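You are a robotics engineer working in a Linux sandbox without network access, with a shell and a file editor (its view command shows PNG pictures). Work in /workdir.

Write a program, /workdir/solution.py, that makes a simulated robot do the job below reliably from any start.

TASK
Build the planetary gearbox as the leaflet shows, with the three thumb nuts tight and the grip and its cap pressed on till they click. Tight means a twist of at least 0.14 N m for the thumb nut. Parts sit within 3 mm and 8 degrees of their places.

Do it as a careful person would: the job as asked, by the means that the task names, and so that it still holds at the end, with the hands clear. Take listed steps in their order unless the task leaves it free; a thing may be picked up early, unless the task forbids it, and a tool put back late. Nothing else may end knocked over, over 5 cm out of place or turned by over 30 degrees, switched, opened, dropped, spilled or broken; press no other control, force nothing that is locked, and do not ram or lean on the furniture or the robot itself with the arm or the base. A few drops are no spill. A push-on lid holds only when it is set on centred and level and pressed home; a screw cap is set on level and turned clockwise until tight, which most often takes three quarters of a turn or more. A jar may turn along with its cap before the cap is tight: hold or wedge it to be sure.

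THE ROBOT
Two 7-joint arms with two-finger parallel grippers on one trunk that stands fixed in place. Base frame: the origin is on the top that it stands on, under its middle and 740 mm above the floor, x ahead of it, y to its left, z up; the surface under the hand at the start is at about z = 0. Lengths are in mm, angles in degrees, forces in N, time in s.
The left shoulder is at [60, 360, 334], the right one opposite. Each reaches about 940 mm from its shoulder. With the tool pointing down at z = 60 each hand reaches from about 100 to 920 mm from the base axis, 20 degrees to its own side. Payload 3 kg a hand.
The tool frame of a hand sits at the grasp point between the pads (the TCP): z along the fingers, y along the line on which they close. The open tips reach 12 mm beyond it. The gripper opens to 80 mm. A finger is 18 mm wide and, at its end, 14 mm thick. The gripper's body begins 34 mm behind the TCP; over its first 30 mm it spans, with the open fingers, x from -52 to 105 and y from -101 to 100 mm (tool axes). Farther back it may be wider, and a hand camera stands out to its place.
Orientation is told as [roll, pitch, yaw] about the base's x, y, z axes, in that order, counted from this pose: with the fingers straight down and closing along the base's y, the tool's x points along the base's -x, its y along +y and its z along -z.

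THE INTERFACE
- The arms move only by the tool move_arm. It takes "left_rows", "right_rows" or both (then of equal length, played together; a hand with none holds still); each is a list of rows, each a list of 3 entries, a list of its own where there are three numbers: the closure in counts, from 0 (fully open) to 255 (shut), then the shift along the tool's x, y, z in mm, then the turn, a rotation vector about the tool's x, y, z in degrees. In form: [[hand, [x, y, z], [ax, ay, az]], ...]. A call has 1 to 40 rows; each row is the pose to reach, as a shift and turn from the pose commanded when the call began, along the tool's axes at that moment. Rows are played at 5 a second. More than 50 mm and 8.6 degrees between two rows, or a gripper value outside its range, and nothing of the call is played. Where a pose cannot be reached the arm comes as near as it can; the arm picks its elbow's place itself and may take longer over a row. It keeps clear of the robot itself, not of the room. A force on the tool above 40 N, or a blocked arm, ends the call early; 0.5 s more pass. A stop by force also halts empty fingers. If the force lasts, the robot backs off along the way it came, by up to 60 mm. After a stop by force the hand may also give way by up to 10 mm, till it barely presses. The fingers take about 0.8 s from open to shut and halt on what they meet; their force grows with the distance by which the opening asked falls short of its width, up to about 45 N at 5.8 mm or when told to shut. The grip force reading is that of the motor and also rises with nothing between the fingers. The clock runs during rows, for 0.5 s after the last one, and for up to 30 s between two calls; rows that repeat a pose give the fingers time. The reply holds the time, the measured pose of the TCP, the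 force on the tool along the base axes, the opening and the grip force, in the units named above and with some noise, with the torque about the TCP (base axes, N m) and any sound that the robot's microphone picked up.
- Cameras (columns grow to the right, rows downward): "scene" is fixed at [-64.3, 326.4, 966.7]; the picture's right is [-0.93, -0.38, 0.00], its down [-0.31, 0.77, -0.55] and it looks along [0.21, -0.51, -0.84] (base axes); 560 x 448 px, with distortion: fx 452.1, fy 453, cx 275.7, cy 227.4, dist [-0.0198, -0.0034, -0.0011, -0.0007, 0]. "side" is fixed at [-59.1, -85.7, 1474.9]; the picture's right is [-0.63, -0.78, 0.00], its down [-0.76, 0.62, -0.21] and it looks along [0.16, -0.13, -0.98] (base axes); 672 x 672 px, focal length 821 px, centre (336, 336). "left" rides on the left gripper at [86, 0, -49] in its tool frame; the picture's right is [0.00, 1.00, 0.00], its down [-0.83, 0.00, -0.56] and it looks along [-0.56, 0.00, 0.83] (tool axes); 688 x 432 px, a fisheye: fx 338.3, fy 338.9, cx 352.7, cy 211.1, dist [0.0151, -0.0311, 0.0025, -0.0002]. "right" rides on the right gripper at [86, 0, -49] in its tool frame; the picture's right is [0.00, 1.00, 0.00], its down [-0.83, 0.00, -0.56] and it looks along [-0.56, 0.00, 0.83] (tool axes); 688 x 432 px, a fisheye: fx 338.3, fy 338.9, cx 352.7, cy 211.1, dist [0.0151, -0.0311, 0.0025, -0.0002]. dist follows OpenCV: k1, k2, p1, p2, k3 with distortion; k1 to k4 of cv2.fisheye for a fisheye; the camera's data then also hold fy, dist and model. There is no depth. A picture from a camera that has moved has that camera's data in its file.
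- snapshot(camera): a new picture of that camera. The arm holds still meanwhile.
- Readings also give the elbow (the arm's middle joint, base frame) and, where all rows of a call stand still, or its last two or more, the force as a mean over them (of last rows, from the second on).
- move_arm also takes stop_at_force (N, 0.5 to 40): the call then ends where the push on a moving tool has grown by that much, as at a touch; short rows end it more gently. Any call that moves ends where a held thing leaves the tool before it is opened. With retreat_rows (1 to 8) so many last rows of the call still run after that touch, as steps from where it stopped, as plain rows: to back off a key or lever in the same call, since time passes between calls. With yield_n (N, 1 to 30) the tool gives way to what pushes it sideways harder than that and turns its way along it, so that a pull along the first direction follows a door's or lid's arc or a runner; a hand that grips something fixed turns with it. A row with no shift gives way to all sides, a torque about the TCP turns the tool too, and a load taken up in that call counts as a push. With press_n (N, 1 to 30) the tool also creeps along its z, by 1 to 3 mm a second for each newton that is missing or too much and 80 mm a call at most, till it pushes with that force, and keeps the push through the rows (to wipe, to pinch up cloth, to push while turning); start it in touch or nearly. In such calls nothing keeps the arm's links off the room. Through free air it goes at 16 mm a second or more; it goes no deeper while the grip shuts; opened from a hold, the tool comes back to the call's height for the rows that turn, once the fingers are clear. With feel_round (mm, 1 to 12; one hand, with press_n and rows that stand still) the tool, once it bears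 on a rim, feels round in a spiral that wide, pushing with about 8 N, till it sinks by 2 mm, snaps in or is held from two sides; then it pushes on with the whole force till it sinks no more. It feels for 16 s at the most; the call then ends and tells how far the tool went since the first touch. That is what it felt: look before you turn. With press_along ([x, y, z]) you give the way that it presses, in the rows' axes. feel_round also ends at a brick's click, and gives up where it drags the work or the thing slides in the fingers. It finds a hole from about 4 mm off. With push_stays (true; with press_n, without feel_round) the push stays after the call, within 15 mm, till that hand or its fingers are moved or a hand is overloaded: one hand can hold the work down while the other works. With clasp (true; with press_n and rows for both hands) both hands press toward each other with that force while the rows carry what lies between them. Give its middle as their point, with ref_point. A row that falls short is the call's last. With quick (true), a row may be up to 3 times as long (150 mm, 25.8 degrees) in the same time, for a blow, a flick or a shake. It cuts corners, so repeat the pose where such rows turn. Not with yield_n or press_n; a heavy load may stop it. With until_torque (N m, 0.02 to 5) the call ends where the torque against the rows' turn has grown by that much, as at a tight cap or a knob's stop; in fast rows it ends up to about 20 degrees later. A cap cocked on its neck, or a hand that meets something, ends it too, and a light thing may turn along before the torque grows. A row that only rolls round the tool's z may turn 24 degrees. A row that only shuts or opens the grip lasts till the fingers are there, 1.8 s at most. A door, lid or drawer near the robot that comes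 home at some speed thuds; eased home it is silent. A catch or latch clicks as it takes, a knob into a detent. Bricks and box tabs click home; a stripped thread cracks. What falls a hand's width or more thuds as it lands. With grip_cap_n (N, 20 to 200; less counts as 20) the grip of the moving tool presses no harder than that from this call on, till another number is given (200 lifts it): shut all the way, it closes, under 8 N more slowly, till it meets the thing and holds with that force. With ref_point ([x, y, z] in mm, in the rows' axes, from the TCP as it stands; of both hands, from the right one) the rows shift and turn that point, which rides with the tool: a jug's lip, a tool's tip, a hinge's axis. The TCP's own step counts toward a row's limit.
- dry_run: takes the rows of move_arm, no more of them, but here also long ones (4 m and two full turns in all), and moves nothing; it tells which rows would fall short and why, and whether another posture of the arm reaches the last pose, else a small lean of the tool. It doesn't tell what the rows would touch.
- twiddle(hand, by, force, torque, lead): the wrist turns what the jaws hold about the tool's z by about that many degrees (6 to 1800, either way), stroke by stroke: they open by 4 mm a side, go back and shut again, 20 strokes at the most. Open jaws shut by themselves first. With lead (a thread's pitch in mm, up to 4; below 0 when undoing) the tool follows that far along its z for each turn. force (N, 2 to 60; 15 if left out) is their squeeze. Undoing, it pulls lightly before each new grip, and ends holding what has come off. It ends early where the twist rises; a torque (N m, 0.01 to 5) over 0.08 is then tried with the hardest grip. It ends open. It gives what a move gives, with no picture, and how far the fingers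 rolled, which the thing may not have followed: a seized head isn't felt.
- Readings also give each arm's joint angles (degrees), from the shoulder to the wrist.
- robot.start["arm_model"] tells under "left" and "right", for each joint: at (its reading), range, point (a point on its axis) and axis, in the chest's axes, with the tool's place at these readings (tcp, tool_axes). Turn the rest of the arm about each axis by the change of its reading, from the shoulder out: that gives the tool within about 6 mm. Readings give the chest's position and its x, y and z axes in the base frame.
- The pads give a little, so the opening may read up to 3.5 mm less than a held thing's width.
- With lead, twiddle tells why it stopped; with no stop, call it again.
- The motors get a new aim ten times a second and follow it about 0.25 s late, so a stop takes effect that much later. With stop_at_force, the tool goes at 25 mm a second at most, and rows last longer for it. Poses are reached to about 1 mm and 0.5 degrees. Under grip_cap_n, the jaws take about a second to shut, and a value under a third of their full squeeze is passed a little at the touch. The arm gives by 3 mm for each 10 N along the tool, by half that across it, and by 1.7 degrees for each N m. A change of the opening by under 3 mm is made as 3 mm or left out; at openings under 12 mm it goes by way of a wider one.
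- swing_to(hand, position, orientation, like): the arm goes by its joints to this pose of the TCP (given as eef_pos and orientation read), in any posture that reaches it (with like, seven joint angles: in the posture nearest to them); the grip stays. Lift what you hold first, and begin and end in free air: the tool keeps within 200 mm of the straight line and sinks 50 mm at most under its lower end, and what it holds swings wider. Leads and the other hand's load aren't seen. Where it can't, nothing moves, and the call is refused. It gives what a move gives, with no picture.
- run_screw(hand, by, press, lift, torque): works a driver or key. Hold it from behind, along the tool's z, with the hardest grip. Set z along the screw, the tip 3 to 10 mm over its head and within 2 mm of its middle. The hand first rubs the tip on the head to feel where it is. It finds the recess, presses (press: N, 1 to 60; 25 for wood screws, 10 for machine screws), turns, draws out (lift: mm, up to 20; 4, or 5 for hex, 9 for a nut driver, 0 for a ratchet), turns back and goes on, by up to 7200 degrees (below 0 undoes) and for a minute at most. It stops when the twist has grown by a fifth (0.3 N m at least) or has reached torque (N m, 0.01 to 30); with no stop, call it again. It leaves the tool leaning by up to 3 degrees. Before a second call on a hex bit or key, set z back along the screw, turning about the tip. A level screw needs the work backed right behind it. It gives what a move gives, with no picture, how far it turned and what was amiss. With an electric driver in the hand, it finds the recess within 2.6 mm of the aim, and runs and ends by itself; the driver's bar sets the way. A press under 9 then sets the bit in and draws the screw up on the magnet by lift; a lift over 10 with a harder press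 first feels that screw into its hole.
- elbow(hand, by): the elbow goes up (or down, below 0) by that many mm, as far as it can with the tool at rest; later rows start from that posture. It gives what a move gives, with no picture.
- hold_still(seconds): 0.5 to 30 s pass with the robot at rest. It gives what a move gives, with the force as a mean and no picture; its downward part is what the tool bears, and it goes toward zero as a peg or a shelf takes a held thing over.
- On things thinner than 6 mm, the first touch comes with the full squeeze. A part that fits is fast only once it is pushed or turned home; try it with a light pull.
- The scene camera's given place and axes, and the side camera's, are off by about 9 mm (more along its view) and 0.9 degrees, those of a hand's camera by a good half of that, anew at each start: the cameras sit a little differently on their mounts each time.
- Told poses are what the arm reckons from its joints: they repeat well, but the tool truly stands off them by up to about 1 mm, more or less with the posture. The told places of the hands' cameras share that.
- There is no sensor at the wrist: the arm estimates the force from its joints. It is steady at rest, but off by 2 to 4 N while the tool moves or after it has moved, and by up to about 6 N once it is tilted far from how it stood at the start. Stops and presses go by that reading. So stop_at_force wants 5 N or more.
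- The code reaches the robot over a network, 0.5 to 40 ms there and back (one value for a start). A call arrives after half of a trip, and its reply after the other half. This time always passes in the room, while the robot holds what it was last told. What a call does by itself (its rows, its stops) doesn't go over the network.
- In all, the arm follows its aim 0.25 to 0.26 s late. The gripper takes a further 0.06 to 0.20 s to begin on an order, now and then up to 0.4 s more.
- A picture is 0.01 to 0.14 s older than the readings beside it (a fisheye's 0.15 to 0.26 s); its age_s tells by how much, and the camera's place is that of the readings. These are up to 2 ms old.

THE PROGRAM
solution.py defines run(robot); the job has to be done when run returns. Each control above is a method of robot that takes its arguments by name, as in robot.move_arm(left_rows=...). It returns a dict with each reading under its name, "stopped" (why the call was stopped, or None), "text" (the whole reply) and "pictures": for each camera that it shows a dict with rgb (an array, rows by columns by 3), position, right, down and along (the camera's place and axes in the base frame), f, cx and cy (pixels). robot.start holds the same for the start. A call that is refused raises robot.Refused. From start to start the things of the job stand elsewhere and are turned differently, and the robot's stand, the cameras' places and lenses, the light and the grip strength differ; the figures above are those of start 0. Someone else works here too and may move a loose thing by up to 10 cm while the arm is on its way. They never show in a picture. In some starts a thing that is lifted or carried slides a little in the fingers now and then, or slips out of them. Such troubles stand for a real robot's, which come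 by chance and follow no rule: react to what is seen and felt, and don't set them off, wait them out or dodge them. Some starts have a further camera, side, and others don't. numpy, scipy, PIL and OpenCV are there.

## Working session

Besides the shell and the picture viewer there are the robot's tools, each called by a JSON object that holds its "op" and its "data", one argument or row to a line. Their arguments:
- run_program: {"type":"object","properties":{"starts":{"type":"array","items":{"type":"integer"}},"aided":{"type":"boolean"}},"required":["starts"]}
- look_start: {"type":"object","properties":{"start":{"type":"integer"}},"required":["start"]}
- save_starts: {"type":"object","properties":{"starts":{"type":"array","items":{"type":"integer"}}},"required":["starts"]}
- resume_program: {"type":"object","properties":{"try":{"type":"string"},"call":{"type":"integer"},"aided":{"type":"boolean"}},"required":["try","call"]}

Start 0 reads:
clock: 0.0
left_eef_pos: [539.7, -2.7, 319.9]
left_orientation: [0.1, -0.1, -0.1]
left_wrist_force: [0.0, 0.0, 0.0]
left_moment: [0.0, 0.0, 0.0]
left_grip_width: 79.9
left_grip_force: 0.0
left_joint angles: [31.8, 9.8, 5.6, 107.8, -1.2, 62.4, 37.8]
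left_elbow: [170.0, 281.8, 630.9]
right_eef_pos: [351.8, -535.6, 275.5]
right_orientation: [0.0, 0.0, 0.0]
right_wrist_force: [0.0, 0.0, 0.0]
right_moment: [0.0, 0.0, 0.0]
right_grip_width: 79.9
right_grip_force: 0.1
right_joint angles: [-35.6, -33.6, 4.7, 159.7, 3.2, 53.9, -33.6]
right_elbow: [-23.0, -292.9, 643.1]
chest position: [-0.1, 0.2, 334.0]
chest axes: [[1.0, 0.0, 0.0], [0.0, 1.0, 0.0], [0.0, 0.0, 1.0]]
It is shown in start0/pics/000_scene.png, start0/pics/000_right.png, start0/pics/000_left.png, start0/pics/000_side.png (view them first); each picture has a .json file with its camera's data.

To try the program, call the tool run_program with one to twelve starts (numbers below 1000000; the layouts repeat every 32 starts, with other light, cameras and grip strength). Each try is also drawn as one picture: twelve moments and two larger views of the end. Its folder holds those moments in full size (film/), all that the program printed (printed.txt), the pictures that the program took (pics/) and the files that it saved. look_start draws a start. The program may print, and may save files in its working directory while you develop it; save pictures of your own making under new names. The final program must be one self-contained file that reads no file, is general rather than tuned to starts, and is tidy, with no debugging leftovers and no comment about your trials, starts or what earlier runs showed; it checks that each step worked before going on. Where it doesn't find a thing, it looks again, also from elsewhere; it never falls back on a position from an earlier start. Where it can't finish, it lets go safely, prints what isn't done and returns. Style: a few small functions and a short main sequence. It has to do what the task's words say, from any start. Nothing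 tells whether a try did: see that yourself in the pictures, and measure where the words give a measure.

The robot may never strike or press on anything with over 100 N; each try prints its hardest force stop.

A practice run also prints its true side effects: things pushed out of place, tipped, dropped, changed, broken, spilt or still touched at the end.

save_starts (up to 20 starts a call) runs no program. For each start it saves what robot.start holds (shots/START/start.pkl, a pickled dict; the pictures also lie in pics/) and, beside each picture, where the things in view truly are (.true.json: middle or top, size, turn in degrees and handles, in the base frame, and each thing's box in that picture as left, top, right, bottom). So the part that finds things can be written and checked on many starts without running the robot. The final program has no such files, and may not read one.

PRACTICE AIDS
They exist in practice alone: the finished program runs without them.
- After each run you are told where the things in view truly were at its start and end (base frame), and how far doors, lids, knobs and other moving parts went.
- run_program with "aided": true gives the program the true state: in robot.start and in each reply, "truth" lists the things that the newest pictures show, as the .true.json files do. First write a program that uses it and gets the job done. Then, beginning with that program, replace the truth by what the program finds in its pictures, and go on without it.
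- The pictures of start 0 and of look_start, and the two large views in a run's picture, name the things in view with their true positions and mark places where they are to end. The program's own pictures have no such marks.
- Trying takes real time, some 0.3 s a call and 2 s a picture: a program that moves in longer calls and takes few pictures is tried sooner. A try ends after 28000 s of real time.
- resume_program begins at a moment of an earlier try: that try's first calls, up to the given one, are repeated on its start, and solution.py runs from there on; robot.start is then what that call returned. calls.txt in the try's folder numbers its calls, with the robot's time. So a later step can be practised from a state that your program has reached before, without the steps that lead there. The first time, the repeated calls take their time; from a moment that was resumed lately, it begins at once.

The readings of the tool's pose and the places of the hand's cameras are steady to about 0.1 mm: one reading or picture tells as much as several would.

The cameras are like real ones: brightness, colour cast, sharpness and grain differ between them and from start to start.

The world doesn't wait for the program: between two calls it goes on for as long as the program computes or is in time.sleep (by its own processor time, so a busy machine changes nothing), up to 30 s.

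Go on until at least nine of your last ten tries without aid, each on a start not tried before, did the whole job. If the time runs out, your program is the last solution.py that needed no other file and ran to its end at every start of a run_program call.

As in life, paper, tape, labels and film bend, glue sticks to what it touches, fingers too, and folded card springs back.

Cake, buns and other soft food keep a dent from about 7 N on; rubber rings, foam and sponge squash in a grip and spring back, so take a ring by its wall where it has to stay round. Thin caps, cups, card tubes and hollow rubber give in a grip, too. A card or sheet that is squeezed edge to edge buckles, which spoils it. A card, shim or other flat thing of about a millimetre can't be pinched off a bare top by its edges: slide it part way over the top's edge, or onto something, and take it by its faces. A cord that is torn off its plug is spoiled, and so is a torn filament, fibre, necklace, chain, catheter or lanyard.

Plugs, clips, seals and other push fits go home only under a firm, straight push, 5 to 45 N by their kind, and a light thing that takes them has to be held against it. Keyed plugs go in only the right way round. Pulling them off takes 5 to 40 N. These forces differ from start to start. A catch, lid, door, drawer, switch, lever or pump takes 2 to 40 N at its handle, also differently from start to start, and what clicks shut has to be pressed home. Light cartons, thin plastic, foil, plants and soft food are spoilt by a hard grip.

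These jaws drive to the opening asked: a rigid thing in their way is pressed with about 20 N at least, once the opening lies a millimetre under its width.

```bash
cd /workdir; ls -laR . | head -50; nproc; free -g; python3 -c "import cv2, numpy, scipy; print(cv2.__version__, numpy.__version__, scipy.__version__)"; for f in start0/pics/*.json; do echo $f; cat $f; echo; done
```

```text
.:
total 16
drwxr-xr-x  4 agent agent 4096 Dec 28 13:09 .
drwxr-xr-x 22 root  root  4096 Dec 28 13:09 ..
drwxr-xr-x  2 agent agent 4096 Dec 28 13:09 pics
drwxr-xr-x  3 agent agent 4096 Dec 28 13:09 start0

./pics:
total 8
drwxr-xr-x 2 agent agent 4096 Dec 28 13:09 .
drwxr-xr-x 4 agent agent 4096 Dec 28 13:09 ..

./start0:
total 12
drwxr-xr-x 3 agent agent 4096 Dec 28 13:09 .
drwxr-xr-x 4 agent agent 4096 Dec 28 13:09 ..
drwxr-xr-x 2 agent agent 4096 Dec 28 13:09 pics

./start0/pics:
total 2004
drwxr-xr-x 2 agent agent   4096 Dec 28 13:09 .
drwxr-xr-x 3 agent agent   4096 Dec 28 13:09 ..
-rw-r--r-- 1 agent agent    268 Jan  1  1970 000_left.json
-rw-r--r-- 1 agent agent 422102 Jan  1  1970 000_left.png
-rw-r--r-- 1 agent agent    270 Jan  1  1970 000_right.json
-rw-r--r-- 1 agent agent 437874 Jan  1  1970 000_right.png
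-rw-r--r-- 1 agent agent    276 Jan  1  1970 000_scene.json
-rw-r--r-- 1 agent agent 451326 Jan  1  1970 000_scene.png
-rw-r--r-- 1 agent agent    196 Jan  1  1970 000_side.json
-rw-r--r-- 1 agent agent 706586 Jan  1  1970 000_side.png
2
               total        used        free      shared  buff/cache   available
Mem:               3           0           3           0           0           3
Swap:              0           0           0
4.12.0 2.3.5 1.16.1
start0/pics/000_left.json
{"position": [454.0, -3.1, 369.0], "right": [0.0007, 1.0, 0.0016], "down": [0.8271, -0.0015, 0.5621], "along": [0.5621, 0.0009, -0.8271], "f": 338.3, "cx": 352.7, "cy": 211.1, "fy": 338.9, "dist": [0.0151, -0.0311, 0.0025, -0.0002], "model": "fisheye", "age_s": 0.174}
start0/pics/000_right.json
{"position": [265.6, -535.4, 324.4], "right": [-0.0011, 1.0, 0.0008], "down": [0.8279, 0.0004, 0.5609], "along": [0.5609, 0.0012, -0.8279], "f": 338.3, "cx": 352.7, "cy": 211.1, "fy": 338.9, "dist": [0.0151, -0.0311, 0.0025, -0.0002], "model": "fisheye", "age_s": 0.175}
start0/pics/000_scene.json
{"position": [-64.3, 326.4, 966.7], "right": [-0.9263, -0.3769, 0.0], "down": [-0.3148, 0.7739, -0.5496], "along": [0.2071, -0.509, -0.8355], "f": 452.1, "cx": 275.7, "cy": 227.4, "fy": 453.0, "dist": [-0.0198, -0.0034, -0.0011, -0.0007, 0], "model": "radial", "age_s": 0.128}
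start0/pics/000_side.json
{"position": [-59.1, -85.7, 1474.9], "right": [-0.6314, -0.7755, 0.0], "down": [-0.759, 0.6179, -0.2053], "along": [0.1592, -0.1296, -0.9787], "f": 821.2, "cx": 336.0, "cy": 336.0, "age_s": 0.127}
```

View /workdir/start0/pics/000_scene.png

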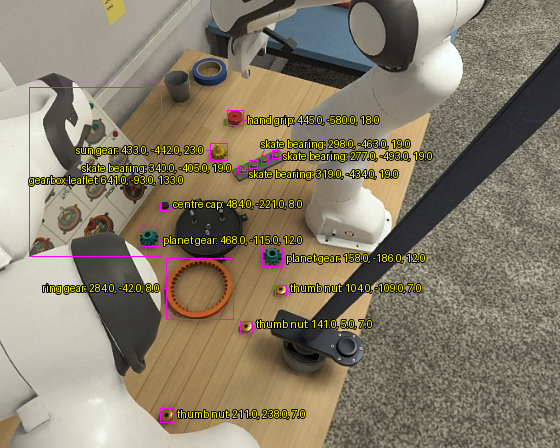

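View /workdir/start0/pics/000_right.png

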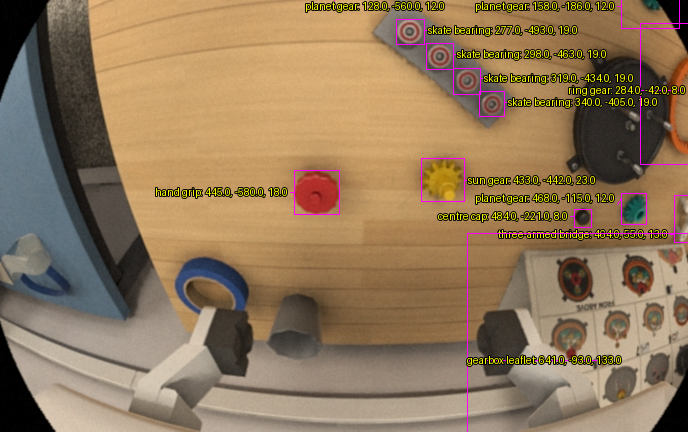

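View /workdir/start0/pics/000_left.png

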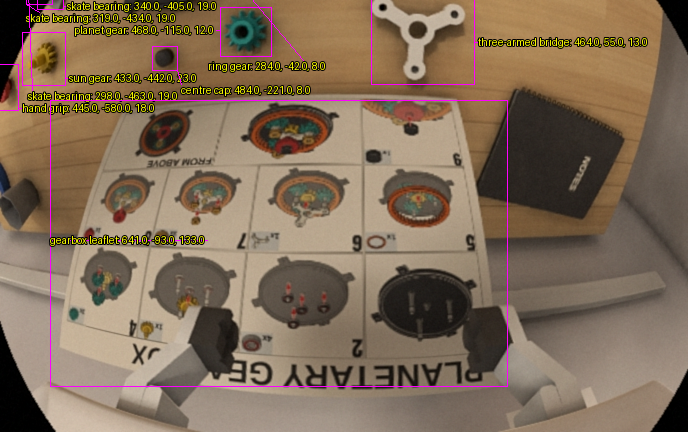

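View /workdir/start0/pics/000_side.png

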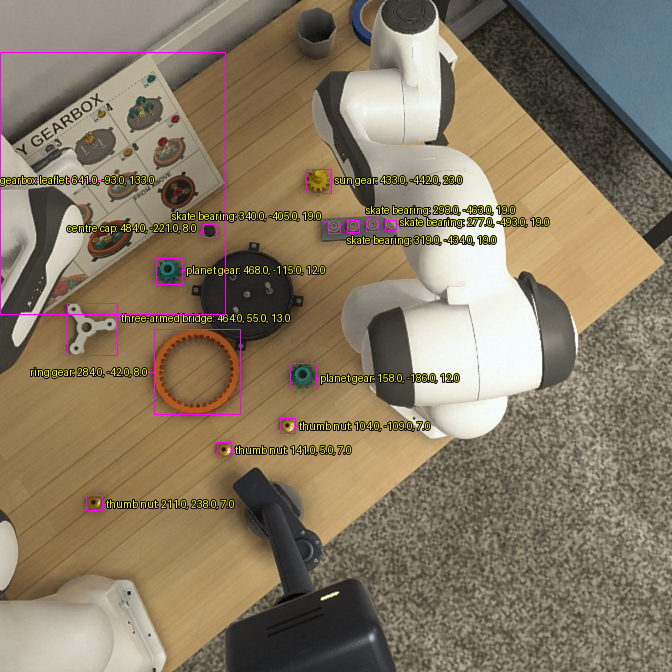

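{"op": "save_starts", "data": {
  "starts": [0,1,2,3,4,5,6,7,8,9,10,11,12,13,14,15]
}}

```text
shots/0: start.pkl, pics/000_scene.true.json, pics/000_right.true.json, pics/000_left.true.json, pics/000_side.true.json
shots/1: start.pkl, pics/000_scene.true.json, pics/000_right.true.json, pics/000_left.true.json, pics/000_side.true.json
shots/2: start.pkl, pics/000_scene.true.json, pics/000_right.true.json, pics/000_left.true.json, pics/000_side.true.json
shots/3: start.pkl, pics/000_scene.true.json, pics/000_right.true.json, pics/000_left.true.json, pics/000_side.true.json
shots/4: start.pkl, pics/000_scene.true.json, pics/000_right.true.json, pics/000_left.true.json, pics/000_side.true.json
shots/5: start.pkl, pics/000_scene.true.json, pics/000_right.true.json, pics/000_left.true.json, pics/000_side.true.json
shots/6: start.pkl, pics/000_scene.true.json, pics/000_right.true.json, pics/000_left.true.json, pics/000_side.true.json
shots/7: start.pkl, pics/000_scene.true.json, pics/000_right.true.json, pics/000_left.true.json, pics/000_side.true.json
shots/8: start.pkl, pics/000_scene.true.json, pics/000_right.true.json, pics/000_left.true.json, pics/000_side.true.json
shots/9: start.pkl, pics/000_scene.true.json, pics/000_right.true.json, pics/000_left.true.json, pics/000_side.true.json
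shots/10: start.pkl, pics/000_scene.true.json, pics/000_right.true.json, pics/000_left.true.json, pics/000_side.true.json
shots/11: start.pkl, pics/000_scene.true.json, pics/000_right.true.json, pics/000_left.true.json, pics/000_side.true.json
shots/12: start.pkl, pics/000_scene.true.json, pics/000_right.true.json, pics/000_left.true.json, pics/000_side.true.json
shots/13: start.pkl, pics/000_scene.true.json, pics/000_right.true.json, pics/000_left.true.json, pics/000_side.true.json
shots/14: start.pkl, pics/000_scene.true.json, pics/000_right.true.json, pics/000_left.true.json, pics/000_side.true.json
shots/15: start.pkl, pics/000_scene.true.json, pics/000_right.true.json, pics/000_left.true.json, pics/000_side.true.json
```

{"op": "save_starts", "data": {
  "starts": [16,17,18,19,20,21,22,23,24,25,26,27,28,29,30,31]
}}

```text
shots/16: start.pkl, pics/000_scene.true.json, pics/000_right.true.json, pics/000_left.true.json, pics/000_side.true.json
shots/17: start.pkl, pics/000_scene.true.json, pics/000_right.true.json, pics/000_left.true.json, pics/000_side.true.json
shots/18: start.pkl, pics/000_scene.true.json, pics/000_right.true.json, pics/000_left.true.json, pics/000_side.true.json
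shots/19: start.pkl, pics/000_scene.true.json, pics/000_right.true.json, pics/000_left.true.json, pics/000_side.true.json
shots/20: start.pkl, pics/000_scene.true.json, pics/000_right.true.json, pics/000_left.true.json, pics/000_side.true.json
shots/21: start.pkl, pics/000_scene.true.json, pics/000_right.true.json, pics/000_left.true.json, pics/000_side.true.json
shots/22: start.pkl, pics/000_scene.true.json, pics/000_right.true.json, pics/000_left.true.json, pics/000_side.true.json
shots/23: start.pkl, pics/000_scene.true.json, pics/000_right.true.json, pics/000_left.true.json, pics/000_side.true.json
shots/24: start.pkl, pics/000_scene.true.json, pics/000_right.true.json, pics/000_left.true.json, pics/000_side.true.json
shots/25: start.pkl, pics/000_scene.true.json, pics/000_right.true.json, pics/000_left.true.json, pics/000_side.true.json
shots/26: start.pkl, pics/000_scene.true.json, pics/000_right.true.json, pics/000_left.true.json, pics/000_side.true.json
shots/27: start.pkl, pics/000_scene.true.json, pics/000_right.true.json, pics/000_left.true.json, pics/000_side.true.json
shots/28: start.pkl, pics/000_scene.true.json, pics/000_right.true.json, pics/000_left.true.json, pics/000_side.true.json
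shots/29: start.pkl, pics/000_scene.true.json, pics/000_right.true.json, pics/000_left.true.json, pics/000_side.true.json
shots/30: start.pkl, pics/000_scene.true.json, pics/000_right.true.json, pics/000_left.true.json, pics/000_side.true.json
shots/31: start.pkl, pics/000_scene.true.json, pics/000_right.true.json, pics/000_left.true.json, pics/000_side.true.json
```

```bash
cd /workdir; ls shots/0/pics; python3 - <<'E'
import json,pickle
t=json.load(open('shots/0/pics/000_side.true.json'))
print(type(t))
for x in (t if isinstance(t,list) else t.items()): print(x)
s=pickle.load(open('shots/0/start.pkl','rb'))
for k,v in s.items():
    if k=='pictures':
        for c,p in v.items(): print(c,{a:(b if a!='rgb' else b.shape) for a,b in p.items()})
    else: print(k,v)
E
```

```text
000_left.json
000_left.png
000_left.true.json
000_right.json
000_right.png
000_right.true.json
000_scene.json
000_scene.png
000_scene.true.json
000_side.json
000_side.png
000_side.true.json
<class 'dict'>
('time_s', 0.0)
('things', [{'name': 'skate bearing', 'centre': [340.0, -405.0, 19.0], 'size': [22.0, 22.0, 7.0], 'yaw': -126.0, 'tilt': 0, 'foot_top_z': [15.0, 22.0], 'box': [328, 221, 340, 233]}, {'name': 'skate bearing', 'centre': [319.0, -434.0, 19.0], 'size': [22.0, 22.0, 7.0], 'yaw': -126.0, 'tilt': 0, 'foot_top_z': [15.0, 22.0], 'box': [347, 220, 359, 232]}, {'name': 'skate bearing', 'centre': [298.0, -463.0, 19.0], 'size': [22.0, 22.0, 7.0], 'yaw': -126.0, 'tilt': 0, 'foot_top_z': [15.0, 22.0], 'box': [366, 219, 378, 231]}, {'name': 'skate bearing', 'centre': [277.0, -493.0, 19.0], 'size': [22.0, 22.0, 7.0], 'yaw': -126.0, 'tilt': 0, 'foot_top_z': [15.0, 22.0], 'box': [385, 220, 396, 230]}, {'name': 'sun gear', 'centre': [433.0, -442.0, 23.0], 'size': [48.0, 48.0, 45.0], 'yaw': -86.0, 'tilt':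 0, 'foot_top_z': [0.0, 45.0], 'box': [306, 169, 331, 193]}, {'name': 'planet gear', 'centre': [158.0, -186.0, 12.0], 'size': [47.0, 47.0, 24.0], 'yaw': -99.0, 'tilt': 0, 'foot_top_z': [0.0, 24.0], 'box': [290, 363, 316, 389]}, {'name': 'planet gear', 'centre': [128.0, -560.0, 12.0], 'size': [47.0, 47.0, 24.0], 'yaw': 65.0, 'tilt': 0, 'foot_top_z': [0.0, 24.0]}, {'name': 'planet gear', 'centre': [468.0, -115.0, 12.0], 'size': [47.0, 47.0, 24.0], 'yaw': -98.0, 'tilt': 0, 'foot_top_z': [0.0, 24.0], 'box': [156, 258, 182, 284]}, {'name': 'ring gear', 'centre': [284.0, -42.0, 8.0], 'size': [154.0, 154.0, 15.0], 'yaw': -90.0, 'tilt': 0, 'foot_top_z': [0.0, 15.0], 'box': [154, 329, 240, 414]}, {'name': 'three-armed bridge', 'centre': [464.0, 55.0, 13.0], 'size': [95.0, 85.0, 26.0], 'yaw': 149.0, 'tilt': 0, 'foot_top_z': [0.0, 26.0], 'box': [67, 303, 117, 355]}, {'name': 'thumb nut', 'centre': [211.0, 238.0, 7.0], 'size': [25.0, 25.0, 14.0], 'yaw': -95.0, 'tilt': 0, 'foot_top_z': [0.0, 14.0], 'box': [86, 495, 102, 510]}, {'name': 'thumb nut', 'centre': [104.0, -109.0, 7.0], 'size': [25.0, 25.0, 14.0], 'yaw': 113.0, 'tilt': 0, 'foot_top_z': [0.0, 14.0], 'box': [280, 418, 295, 433]}, {'name': 'thumb nut', 'centre': [141.0, 5.0, 7.0], 'size': [25.0, 25.0, 14.0], 'yaw': 150.0, 'tilt': 0, 'foot_top_z': [0.0, 14.0], 'box': [217, 442, 231, 457]}, {'name': 'hand grip', 'centre': [445.0, -580.0, 18.0], 'size': [47.0, 47.0, 35.0], 'yaw': -3.0, 'tilt': 0, 'foot_top_z': [0.0, 35.0]}, {'name': 'centre cap', 'centre': [484.0, -221.0, 8.0], 'size': [22.0, 22.0, 15.0], 'yaw': -61.0, 'tilt': 0, 'foot_top_z': [0.0, 15.0], 'box': [203, 224, 216, 237]}, {'name': 'gearbox leaflet', 'centre': [641.0, -93.0, 133.0], 'size': [420.0, 193.0, 265.0], 'yaw': -91.0, 'tilt': 0, 'foot_top_z': [0.0, 265.0], 'box':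 [0, 52, 225, 314]}])
stopped None
text clock: 0.0
left_eef_pos: [539.7, -2.7, 319.9]
left_orientation: [0.1, -0.1, -0.1]
left_wrist_force: [0.0, 0.0, 0.0]
left_moment: [0.0, 0.0, 0.0]
left_grip_width: 79.9
left_grip_force: 0.0
left_joint angles: [31.8, 9.8, 5.6, 107.8, -1.2, 62.4, 37.8]
left_elbow: [170.0, 281.8, 630.9]
right_eef_pos: [351.8, -535.6, 275.5]
right_orientation: [0.0, 0.0, 0.0]
right_wrist_force: [0.0, 0.0, 0.0]
right_moment: [0.0, 0.0, 0.0]
right_grip_width: 79.9
right_grip_force: 0.1
right_joint angles: [-35.6, -33.6, 4.7, 159.7, 3.2, 53.9, -33.6]
right_elbow: [-23.0, -292.9, 643.1]
chest position: [-0.1, 0.2, 334.0]
chest axes: [[1.0, 0.0, 0.0], [0.0, 1.0, 0.0], [0.0, 0.0, 1.0]]
clock 0.0
left_eef_pos [539.7, -2.7, 319.9]
left_orientation [0.1, -0.1, -0.1]
left_wrist_force [0.0, 0.0, 0.0]
left_moment [0.0, 0.0, 0.0]
left_grip_width 79.9
left_grip_force 0.0
left_joint angles [31.8, 9.8, 5.6, 107.8, -1.2, 62.4, 37.8]
left_elbow [170.0, 281.8, 630.9]
right_eef_pos [351.8, -535.6, 275.5]
right_orientation [0.0, 0.0, 0.0]
right_wrist_force [0.0, 0.0, 0.0]
right_moment [0.0, 0.0, 0.0]
right_grip_width 79.9
right_grip_force 0.1
right_joint angles [-35.6, -33.6, 4.7, 159.7, 3.2, 53.9, -33.6]
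right_elbow [-23.0, -292.9, 643.1]
chest position [-0.1, 0.2, 334.0]
chest axes [[1.0, 0.0, 0.0], [0.0, 1.0, 0.0], [0.0, 0.0, 1.0]]
scene {'position': array([-64.3, 326.4, 966.7]), 'right': array([-0.9263, -0.3769,  0.    ]), 'down': array([-0.3148,  0.7739, -0.5496]), 'along': array([ 0.2071, -0.509 , -0.8355]), 'f': 452.1, 'cx': 275.7, 'cy': 227.4, 'fy': 453.0, 'dist': array([-0.0198, -0.0034, -0.0011, -0.0007,  0.    ]), 'model': 'radial', 'age_s': 0.128, 'rgb': (448, 560, 3)}
right {'position': array([ 265.6, -535.4,  324.4]), 'right': array([-1.1e-03,  1.0e+00,  8.0e-04]), 'down': array([8.279e-01, 4.000e-04, 5.609e-01]), 'along': array([ 0.5609,  0.0012, -0.8279]), 'f': 338.3, 'cx': 352.7, 'cy': 211.1, 'fy': 338.9, 'dist': array([ 0.0151, -0.0311,  0.0025, -0.0002]), 'model': 'fisheye', 'age_s': 0.175, 'rgb': (432, 688, 3)}
left {'position': array([454. ,  -3.1, 369. ]), 'right': array([7.0e-04, 1.0e+00, 1.6e-03]), 'down': array([ 0.8271, -0.0015,  0.5621]), 'along': array([ 0.5621,  0.0009, -0.8271]), 'f': 338.3, 'cx': 352.7, 'cy': 211.1, 'fy': 338.9, 'dist': array([ 0.0151, -0.0311,  0.0025, -0.0002]), 'model': 'fisheye', 'age_s': 0.174, 'rgb': (432, 688, 3)}
side {'position': array([ -59.1,  -85.7, 1474.9]), 'right': array([-0.6314, -0.7755,  0.    ]), 'down': array([-0.759 ,  0.6179, -0.2053]), 'along': array([ 0.1592, -0.1296, -0.9787]), 'f': 821.2, 'cx': 336.0, 'cy': 336.0, 'age_s': 0.127, 'rgb': (672, 672, 3)}
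arm_model {'left': {'at': [31.82, 9.78, 5.61, 107.83, -1.18, 62.44, 37.81], 'range': [[-164.0, 164.0], [-99.0, 99.0], [-164.0, 164.0], [6.0, 174.0], [-164.0, 164.0], [-33.0, 179.0], [-209.0, 119.0]], 'point': [[60.0, 360.0, 0.0], [60.0, 360.0, 0.0], [105.6, 331.7, 311.4], [170.1, 282.2, 297.5], [470.0, 51.1, 192.9], [470.0, 51.1, 192.9], [539.6, -2.8, 85.9]], 'axis': [[0.0, 0.0, -1.0], [0.5273, 0.8497, 0.0], [-0.1444, 0.0896, -0.9855], [0.6066, 0.7948, -0.0166], [-0.7, 0.5439, 0.4627], [0.6142, 0.7891, 0.0017], [-0.001, -0.0013, 1.0]], 'slides': [False, False, False, False, False, False, False], 'tcp': [539.7, -2.7, -14.1], 'tool_axes': [[-1.0, 0.0016, -0.001], [0.0016, 1.0, 0.0013], [0.001, 0.0013, -1.0]]}, 'right': {'at': [-35.56, -33.61, 4.66, 159.72, 3.19, 53.89, -33.57], 'range': [[-164.0, 164.0], [-99.0, 99.0], [-164.0, 164.0], [6.0, 174.0], [-164.0, 164.0], [-33.0, 179.0], [-209.0, 119.0]], 'point': [[60.0, -360.0, 0.0], [60.0, -360.0, 0.0], [-82.3, -258.3, 263.2], [-22.7, -292.7, 308.7], [278.7, -487.1, 148.7], [278.7, -487.1, 148.7], [352.0, -535.7, 41.6]], 'axis': [[0.0, 0.0, 1.0], [0.5815, 0.8135, 0.0], [-0.4503, 0.3219, 0.8328], [0.5246, 0.8502, -0.0449], [0.6728, -0.4463, -0.59], [0.5528, 0.8333, 0.0], [-0.0007, 0.0005, -1.0]], 'slides': [False, False, False, False, False, False, False], 'tcp': [351.9, -535.6, -58.4], 'tool_axes': [[-1.0, -0.0002, 0.0007], [-0.0002, 1.0, 0.0005], [-0.0007, 0.0005, -1.0]]}}
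```

```bash
cd /workdir; python3 - <<'E'
import json,pickle,glob
for s in range(32):
    st=pickle.load(open(f'shots/{s}/start.pkl','rb'))
    allt={}
    for f in sorted(glob.glob(f'shots/{s}/pics/*.true.json')):
        for x in json.load(open(f))['things']:
            allt[(x['name'],tuple(x['centre']))]=x
    print(s,list(st['pictures']),st['left_eef_pos'],st['left_orientation'],st['right_eef_pos'],st['right_orientation'], st['chest position'])
    d={}
    for (n,c),x in allt.items(): d.setdefault(n,[]).append((int(c[0]),int(c[1])))
    if s<6: print('   ',d)
    print('   ',{k:len(v) for k,v in d.items() }) if s<3 else None
E
python3 - <<'E'
from PIL import Image
for k in range(2):
    W=Image.new('RGB',(4*500,4*500))
    for i in range(16):
        im=Image.open(f'/workdir/shots/{k*16+i}/pics/000_side.png').resize((500,500),Image.LANCZOS)
        W.paste(im,((i%4)*500,(i//4)*500))
    W.save(f'/tmp/m{k}.png')
E
```

```text
0 ['scene', 'right', 'left', 'side'] [539.7, -2.7, 319.9] [0.1, -0.1, -0.1] [351.8, -535.6, 275.5] [0.0, 0.0, 0.0] [-0.1, 0.2, 334.0]
    {'skate bearing': [(340, -405), (319, -434), (298, -463), (277, -493)], 'sun gear': [(433, -442)], 'planet gear': [(158, -186), (128, -560), (468, -115)], 'ring gear': [(284, -42)], 'three-armed bridge': [(464, 55)], 'thumb nut': [(211, 238), (104, -109), (141, 5)], 'hand grip': [(445, -580)], 'centre cap': [(484, -221)], 'gearbox leaflet': [(641, -93)]}
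    {'skate bearing': 4, 'sun gear': 1, 'planet gear': 3, 'ring gear': 1, 'three-armed bridge': 1, 'thumb nut': 3, 'hand grip': 1, 'centre cap': 1, 'gearbox leaflet': 1}
1 ['scene', 'right', 'left', 'side'] [650.3, 203.3, 298.0] [0.0, 0.0, 0.0] [500.6, -214.0, 308.3] [0.0, 0.0, 0.0] [-0.0, 0.0, 334.1]
    {'skate bearing': [(185, -51), (164, -81), (144, -110), (124, -140)], 'sun gear': [(336, -268)], 'planet gear': [(464, 4), (347, -384), (470, -350)], 'ring gear': [(323, 229)], 'three-armed bridge': [(135, 93)], 'thumb nut': [(485, 130), (473, 356), (409, 394)], 'hand grip': [(468, -102)], 'centre cap': [(220, -281)], 'gearbox leaflet': [(628, 30)]}
    {'skate bearing': 4, 'sun gear': 1, 'planet gear': 3, 'ring gear': 1, 'three-armed bridge': 1, 'thumb nut': 3, 'hand grip': 1, 'centre cap': 1, 'gearbox leaflet': 1}
2 ['scene', 'right', 'left', 'side'] [551.4, 95.1, 271.7] [0.0, 0.0, 0.0] [465.4, -287.6, 319.2] [0.0, 0.1, 0.0] [0.0, -0.1, 334.0]
    {'skate bearing': [(158, -91), (178, -120), (198, -150), (219, -180)], 'sun gear': [(419, 34)], 'planet gear': [(382, -237), (272, -317), (439, 191)], 'ring gear': [(251, 303)], 'three-armed bridge': [(132, 66)], 'thumb nut': [(324, 460), (412, 254), (435, 95)], 'hand grip': [(354, -96)], 'centre cap': [(459, -43)], 'gearbox leaflet': [(593, 83)]}
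    {'skate bearing': 4, 'sun gear': 1, 'planet gear': 3, 'ring gear': 1, 'three-armed bridge': 1, 'thumb nut': 3, 'hand grip': 1, 'centre cap': 1, 'gearbox leaflet': 1}
3 ['scene', 'right', 'left', 'side'] [519.0, 169.4, 294.1] [0.0, 0.0, 0.0] [460.8, -240.4, 354.9] [0.0, 0.0, 0.0] [-0.0, -0.1, 333.9]
    {'skate bearing': [(326, -234), (319, -270), (312, -305), (305, -340)], 'sun gear': [(270, 138)], 'planet gear': [(231, 17), (206, -248), (451, -72)], 'ring gear': [(276, 321)], 'three-armed bridge': [(463, 61)], 'thumb nut': [(14, 208), (497, 135), (430, 406)], 'hand grip': [(468, -226)], 'centre cap': [(302, -159)], 'gearbox leaflet': [(639, 12)]}
4 ['scene', 'right', 'left', 'side'] [461.6, 487.7, 301.0] [0.0, 0.0, 0.0] [480.9, 64.8, 362.4] [0.0, 0.0, 0.0] [-0.2, -0.1, 333.8]
    {'skate bearing': [(133, 153), (128, 117), (123, 82), (118, 46)], 'sun gear': [(432, 49)], 'planet gear': [(169, -202), (354, 49), (462, 227)], 'ring gear': [(413, 401)], 'three-armed bridge': [(243, 264)], 'thumb nut': [(241, 531), (238, 350), (559, 460)], 'hand grip': [(432, -57)], 'centre cap': [(233, 3)], 'gearbox leaflet': [(634, 194)]}
5 ['scene', 'right', 'left', 'side'] [675.7, 172.0, 358.7] [0.1, -0.1, 0.0] [547.0, -242.2, 269.2] [0.0, 0.0, 0.0] [0.0, -0.0, 333.9]
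    {'skate bearing': [(247, -32), (263, -64), (278, -97), (293, -129)], 'sun gear': [(110, 10)], 'planet gear': [(156, -264), (56, -94), (429, -192)], 'ring gear': [(319, 349)], 'three-armed bridge': [(394, -31)], 'thumb nut': [(205, 523), (203, 150), (120, 88)], 'hand grip': [(244, 53)], 'centre cap': [(312, -312)], 'printed pot': [(660, -320)]}
6 ['scene', 'right', 'left', 'side'] [514.9, 92.0, 335.3] [0.0, 0.0, 0.0] [404.7, -352.9, 315.6] [-0.1, 0.1, 0.1] [-0.1, -0.1, 334.2]
7 ['scene', 'right', 'left', 'side'] [455.4, 260.0, 314.9] [0.0, 0.0, 0.0] [632.0, -154.0, 290.8] [0.0, 0.0, 0.0] [-0.0, 0.0, 334.0]
8 ['scene', 'right', 'left', 'side'] [498.6, 336.2, 276.6] [0.0, 0.0, 0.0] [680.7, -141.2, 282.5] [0.0, -0.1, 0.0] [0.2, -0.0, 333.9]
9 ['scene', 'right', 'left', 'side'] [587.3, 275.6, 358.7] [0.0, 0.0, 0.0] [643.7, -159.1, 272.6] [0.0, 0.0, 0.0] [0.2, 0.0, 334.0]
10 ['scene', 'right', 'left', 'side'] [639.7, 194.6, 334.1] [0.0, -0.1, 0.0] [546.4, -329.1, 274.8] [0.0, 0.0, 0.0] [-0.0, -0.0, 334.0]
11 ['scene', 'right', 'left', 'side'] [578.9, 199.5, 330.1] [0.0, 0.0, 0.0] [442.5, -309.1, 278.2] [0.0, -0.1, -0.1] [-0.0, 0.2, 334.0]
12 ['scene', 'right', 'left', 'side'] [580.2, 313.6, 329.2] [0.0, 0.0, 0.0] [564.0, -247.5, 309.4] [0.0, 0.1, -0.1] [0.1, 0.0, 334.1]
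13 ['scene', 'right', 'left', 'side'] [551.1, -100.5, 319.1] [0.0, 0.0, 0.2] [449.8, -498.7, 320.3] [0.0, 0.1, 0.1] [-0.0, 0.1, 333.9]
14 ['scene', 'right', 'left', 'side'] [585.0, 323.3, 317.7] [0.0, 0.0, 0.1] [562.7, -145.2, 359.3] [0.0, 0.0, 0.0] [0.3, 0.0, 334.1]
15 ['scene', 'right', 'left', 'side'] [505.9, 305.2, 277.6] [0.0, 0.0, 0.0] [607.7, -172.3, 328.0] [0.0, 0.0, 0.0] [-0.1, -0.0, 334.0]
16 ['scene', 'right', 'left', 'side'] [585.8, -3.0, 306.3] [0.0, 0.0, 0.0] [192.4, -758.3, 278.2] [0.0, 0.0, 0.0] [-0.0, 0.2, 334.1]
17 ['scene', 'right', 'left', 'side'] [502.1, 195.1, 274.4] [0.0, 0.0, 0.0] [573.9, -295.5, 330.2] [0.0, 0.0, 0.0] [0.1, -0.0, 334.0]
18 ['scene', 'right', 'left', 'side'] [506.4, 147.5, 357.8] [0.0, -0.1, 0.0] [486.1, -189.4, 365.3] [0.0, 0.0, 0.1] [0.0, -0.1, 334.2]
19 ['scene', 'right', 'left', 'side'] [559.6, 59.0, 315.5] [0.0, -0.1, 0.0] [458.4, -419.6, 293.9] [0.0, 0.0, 0.0] [0.1, 0.0, 334.0]
20 ['scene', 'right', 'left', 'side'] [485.6, 464.0, 286.6] [0.1, 0.1, 0.0] [640.8, -83.2, 262.1] [0.0, 0.0, 0.0] [0.0, -0.0, 333.9]
21 ['scene', 'right', 'left', 'side'] [560.0, 371.6, 270.5] [0.1, -0.1, -0.1] [677.2, -163.1, 305.9] [0.0, 0.0, 0.0] [-0.1, -0.0, 333.9]
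22 ['scene', 'right', 'left', 'side'] [585.9, 50.3, 311.4] [0.0, 0.0, 0.0] [475.2, -476.9, 361.3] [0.1, 0.0, 0.0] [0.1, 0.2, 333.9]
23 ['scene', 'right', 'left', 'side'] [622.1, 287.8, 294.8] [0.0, 0.0, 0.0] [532.4, -179.0, 307.5] [0.1, -0.1, -0.1] [-0.2, 0.1, 334.0]
24 ['scene', 'right', 'left', 'side'] [558.3, 128.9, 303.8] [0.0, 0.0, 0.0] [473.0, -306.5, 260.1] [0.0, 0.0, 0.0] [0.1, 0.1, 333.9]
25 ['scene', 'right', 'left', 'side'] [656.6, 203.5, 345.0] [0.0, 0.0, 0.0] [548.0, -262.5, 358.4] [0.0, 0.0, 0.0] [-0.0, 0.0, 334.0]
26 ['scene', 'right', 'left', 'side'] [580.8, 163.4, 357.5] [0.0, 0.0, 0.0] [514.2, -293.3, 311.1] [0.1, 0.0, -0.3] [-0.0, 0.2, 333.9]
27 ['scene', 'right', 'left', 'side'] [552.8, 316.7, 270.2] [0.0, 0.0, 0.1] [583.6, -240.1, 284.9] [0.0, 0.1, 0.0] [-0.0, 0.1, 334.0]
28 ['scene', 'right', 'left', 'side'] [664.2, 168.0, 288.3] [0.0, 0.0, 0.0] [547.6, -399.8, 298.3] [0.0, 0.0, 0.0] [-0.0, 0.1, 334.0]
29 ['scene', 'right', 'left', 'side'] [580.9, 130.6, 357.1] [0.0, 0.0, 0.0] [513.3, -297.8, 283.6] [0.1, -0.3, 0.5] [0.0, -0.1, 333.9]
30 ['scene', 'right', 'left', 'side'] [671.5, 42.7, 317.4] [0.0, 0.0, 0.0] [474.9, -355.9, 326.5] [-0.1, 0.0, 0.0] [0.1, 0.1, 334.1]
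31 ['scene', 'right', 'left', 'side'] [585.7, 135.7, 341.3] [0.0, 0.0, 0.1] [458.6, -264.5, 320.4] [0.0, -0.1, 0.0] [-0.0, 0.0, 333.9]
```

View /tmp/m0.png

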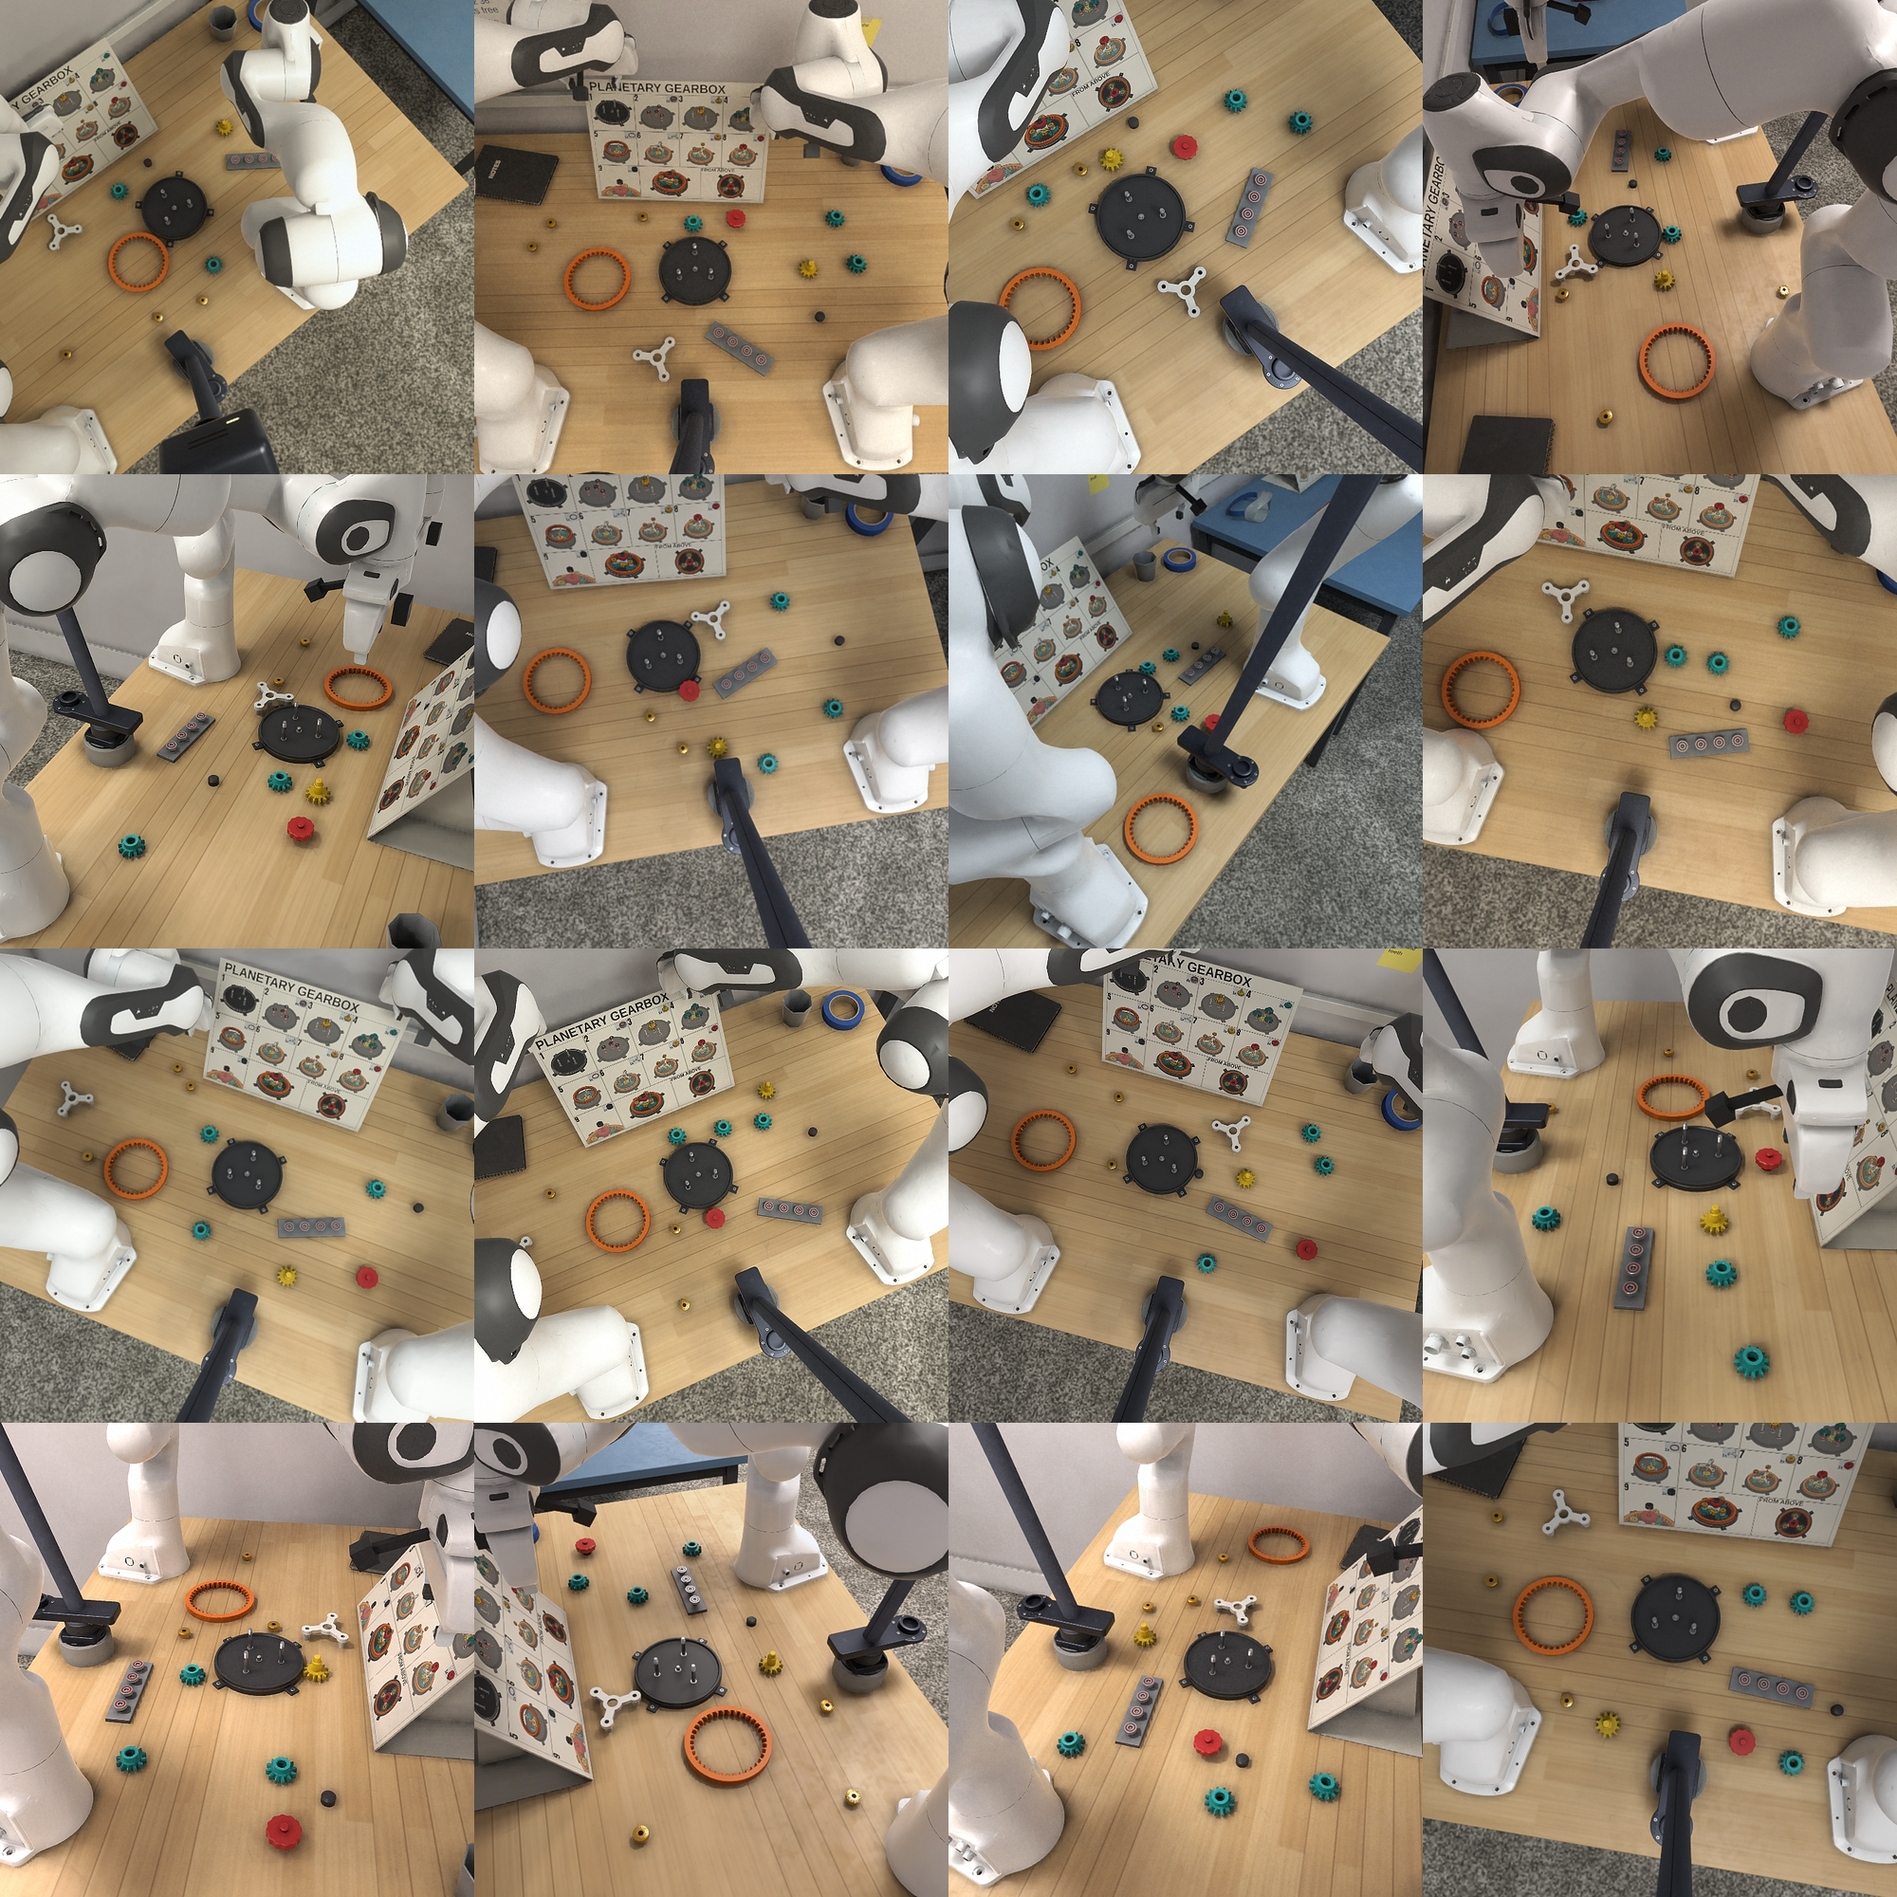

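```bash
cd /workdir; python3 -c "import matplotlib; print(matplotlib.__version__)"; python3 - <<'E'
import json,pickle,glob,cv2,numpy as np
col={'skate bearing':(120,120,120),'sun gear':(0,200,230),'planet gear':(160,160,0),'ring gear':(0,120,255),'three-armed bridge':(200,0,200),'thumb nut':(0,120,140),'hand grip':(0,0,255),'centre cap':(0,0,0),'gearbox leaflet':(0,200,0)}
img=np.full((900,1600,3),255,np.uint8)
names={}
for s in range(32):
    allt={}
    for f in sorted(glob.glob(f'shots/{s}/pics/*.true.json')):
        for x in json.load(open(f))['things']:
            allt[(x['name'],tuple(x['centre']))]=x
    cnt={}
    for (n,c),x in allt.items():
        names.setdefault(n,[]).append(list(c)+x['size']+[x['yaw'],x['tilt']])
        cnt[n]=cnt.get(n,0)+1
        cv2.circle(img,(int(800-c[1]),int(800-c[0])),6,col.get(n,(255,0,0)),-1 if n in col else 1)
    exp={'skate bearing': 4, 'sun gear': 1, 'planet gear': 3, 'ring gear': 1, 'three-armed bridge': 1, 'thumb nut': 3, 'hand grip': 1, 'centre cap': 1, 'gearbox leaflet': 1}
    print(s,{k:cnt.get(k,0) for k in set(exp)|set(cnt) if cnt.get(k,0)!=exp.get(k,0)},end='; ')
print()
for v in range(-800,801,100):
    cv2.line(img,(800-v,0),(800-v,900),(220,220,220)); cv2.line(img,(0,800-v),(1600,800-v),(220,220,220))
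    cv2.putText(img,str(v),(800-v,890),0,.4,(0,0,0));cv2.putText(img,str(v),(0,800-v),0,.4,(0,0,0))
for y in(360,-360): cv2.circle(img,(800-y,740),90,(0,0,0),2)
cv2.circle(img,(800,800),40,(0,0,0),2)
cv2.imwrite('/tmp/a.png',img)
np.set_printoptions(suppress=True,linewidth=200)
for n,v in names.items():
    v=np.array(v);print(n,len(v),v.min(0),v.max(0))
E
```

```text
0 {}; 1 {}; 2 {}; 3 {}; 4 {}; 5 {'printed pot': 1, 'gearbox leaflet': 0}; 6 {}; 7 {'printed pot': 1, 'gearbox leaflet': 0}; 8 {'printed pot': 1, 'gearbox leaflet': 0}; 9 {}; 10 {}; 11 {}; 12 {'printed pot': 1, 'gearbox leaflet': 0}; 13 {}; 14 {}; 15 {}; 16 {}; 17 {}; 18 {}; 19 {}; 20 {}; 21 {}; 22 {}; 23 {}; 24 {}; 25 {}; 26 {}; 27 {}; 28 {}; 29 {}; 30 {}; 31 {}; 
skate bearing 128 [ 116. -493.   19.   22.   22.    7. -126.    0.] [356. 153.  19.  22.  22.   7. -54.   0.]
sun gear 32 [  69. -505.   23.   48.   48.   45. -161.    0.] [483. 169.  23.  48.  48.  45. 144.   0.]
planet gear 96 [  41. -560.   12.   47.   47.   24. -180.    0.] [538. 227.  12.  47.  47.  24. 178.   0.]
ring gear 32 [  -2.  -59.    8.  154.  154.   15. -173.    0.] [413. 490.   8. 154. 154.  15. 177.   0.]
three-armed bridge 32 [ 132.  -55.   13.   95.   85.   26. -179.    0.] [479. 572.  13.  95.  85.  26. 167.   0.]
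thumb nut 96 [  14. -109.    7.   25.   25.   14. -180.    0.] [559. 531.   7.  25.  25.  14. 179.   0.]
hand grip 32 [  54. -580.   18.   47.   47.   35. -165.    0.] [479. 187.  18.  47.  47.  35. 162.   2.]
centre cap 32 [  18. -410.    8.   22.   22.   15. -162.    0.] [537. 117.   8.  22.  22.  15. 170.   0.]
gearbox leaflet 28 [ 530. -234.  133.  420.  193.  265.  -93.    0.] [646. 194. 133. 420. 193. 265. -85.   0.]
printed pot 4 [ 660. -420.   35.   80.   80.   70.  -90.    0.] [ 660. -320.   35.   80.   80.   70.  -90.    0.]Traceback (most recent call last):
  File "<string>", line 1, in <module>
    import matplotlib; print(matplotlib.__version__)
    ^^^^^^^^^^^^^^^^^
ModuleNotFoundError: No module named 'matplotlib'
```

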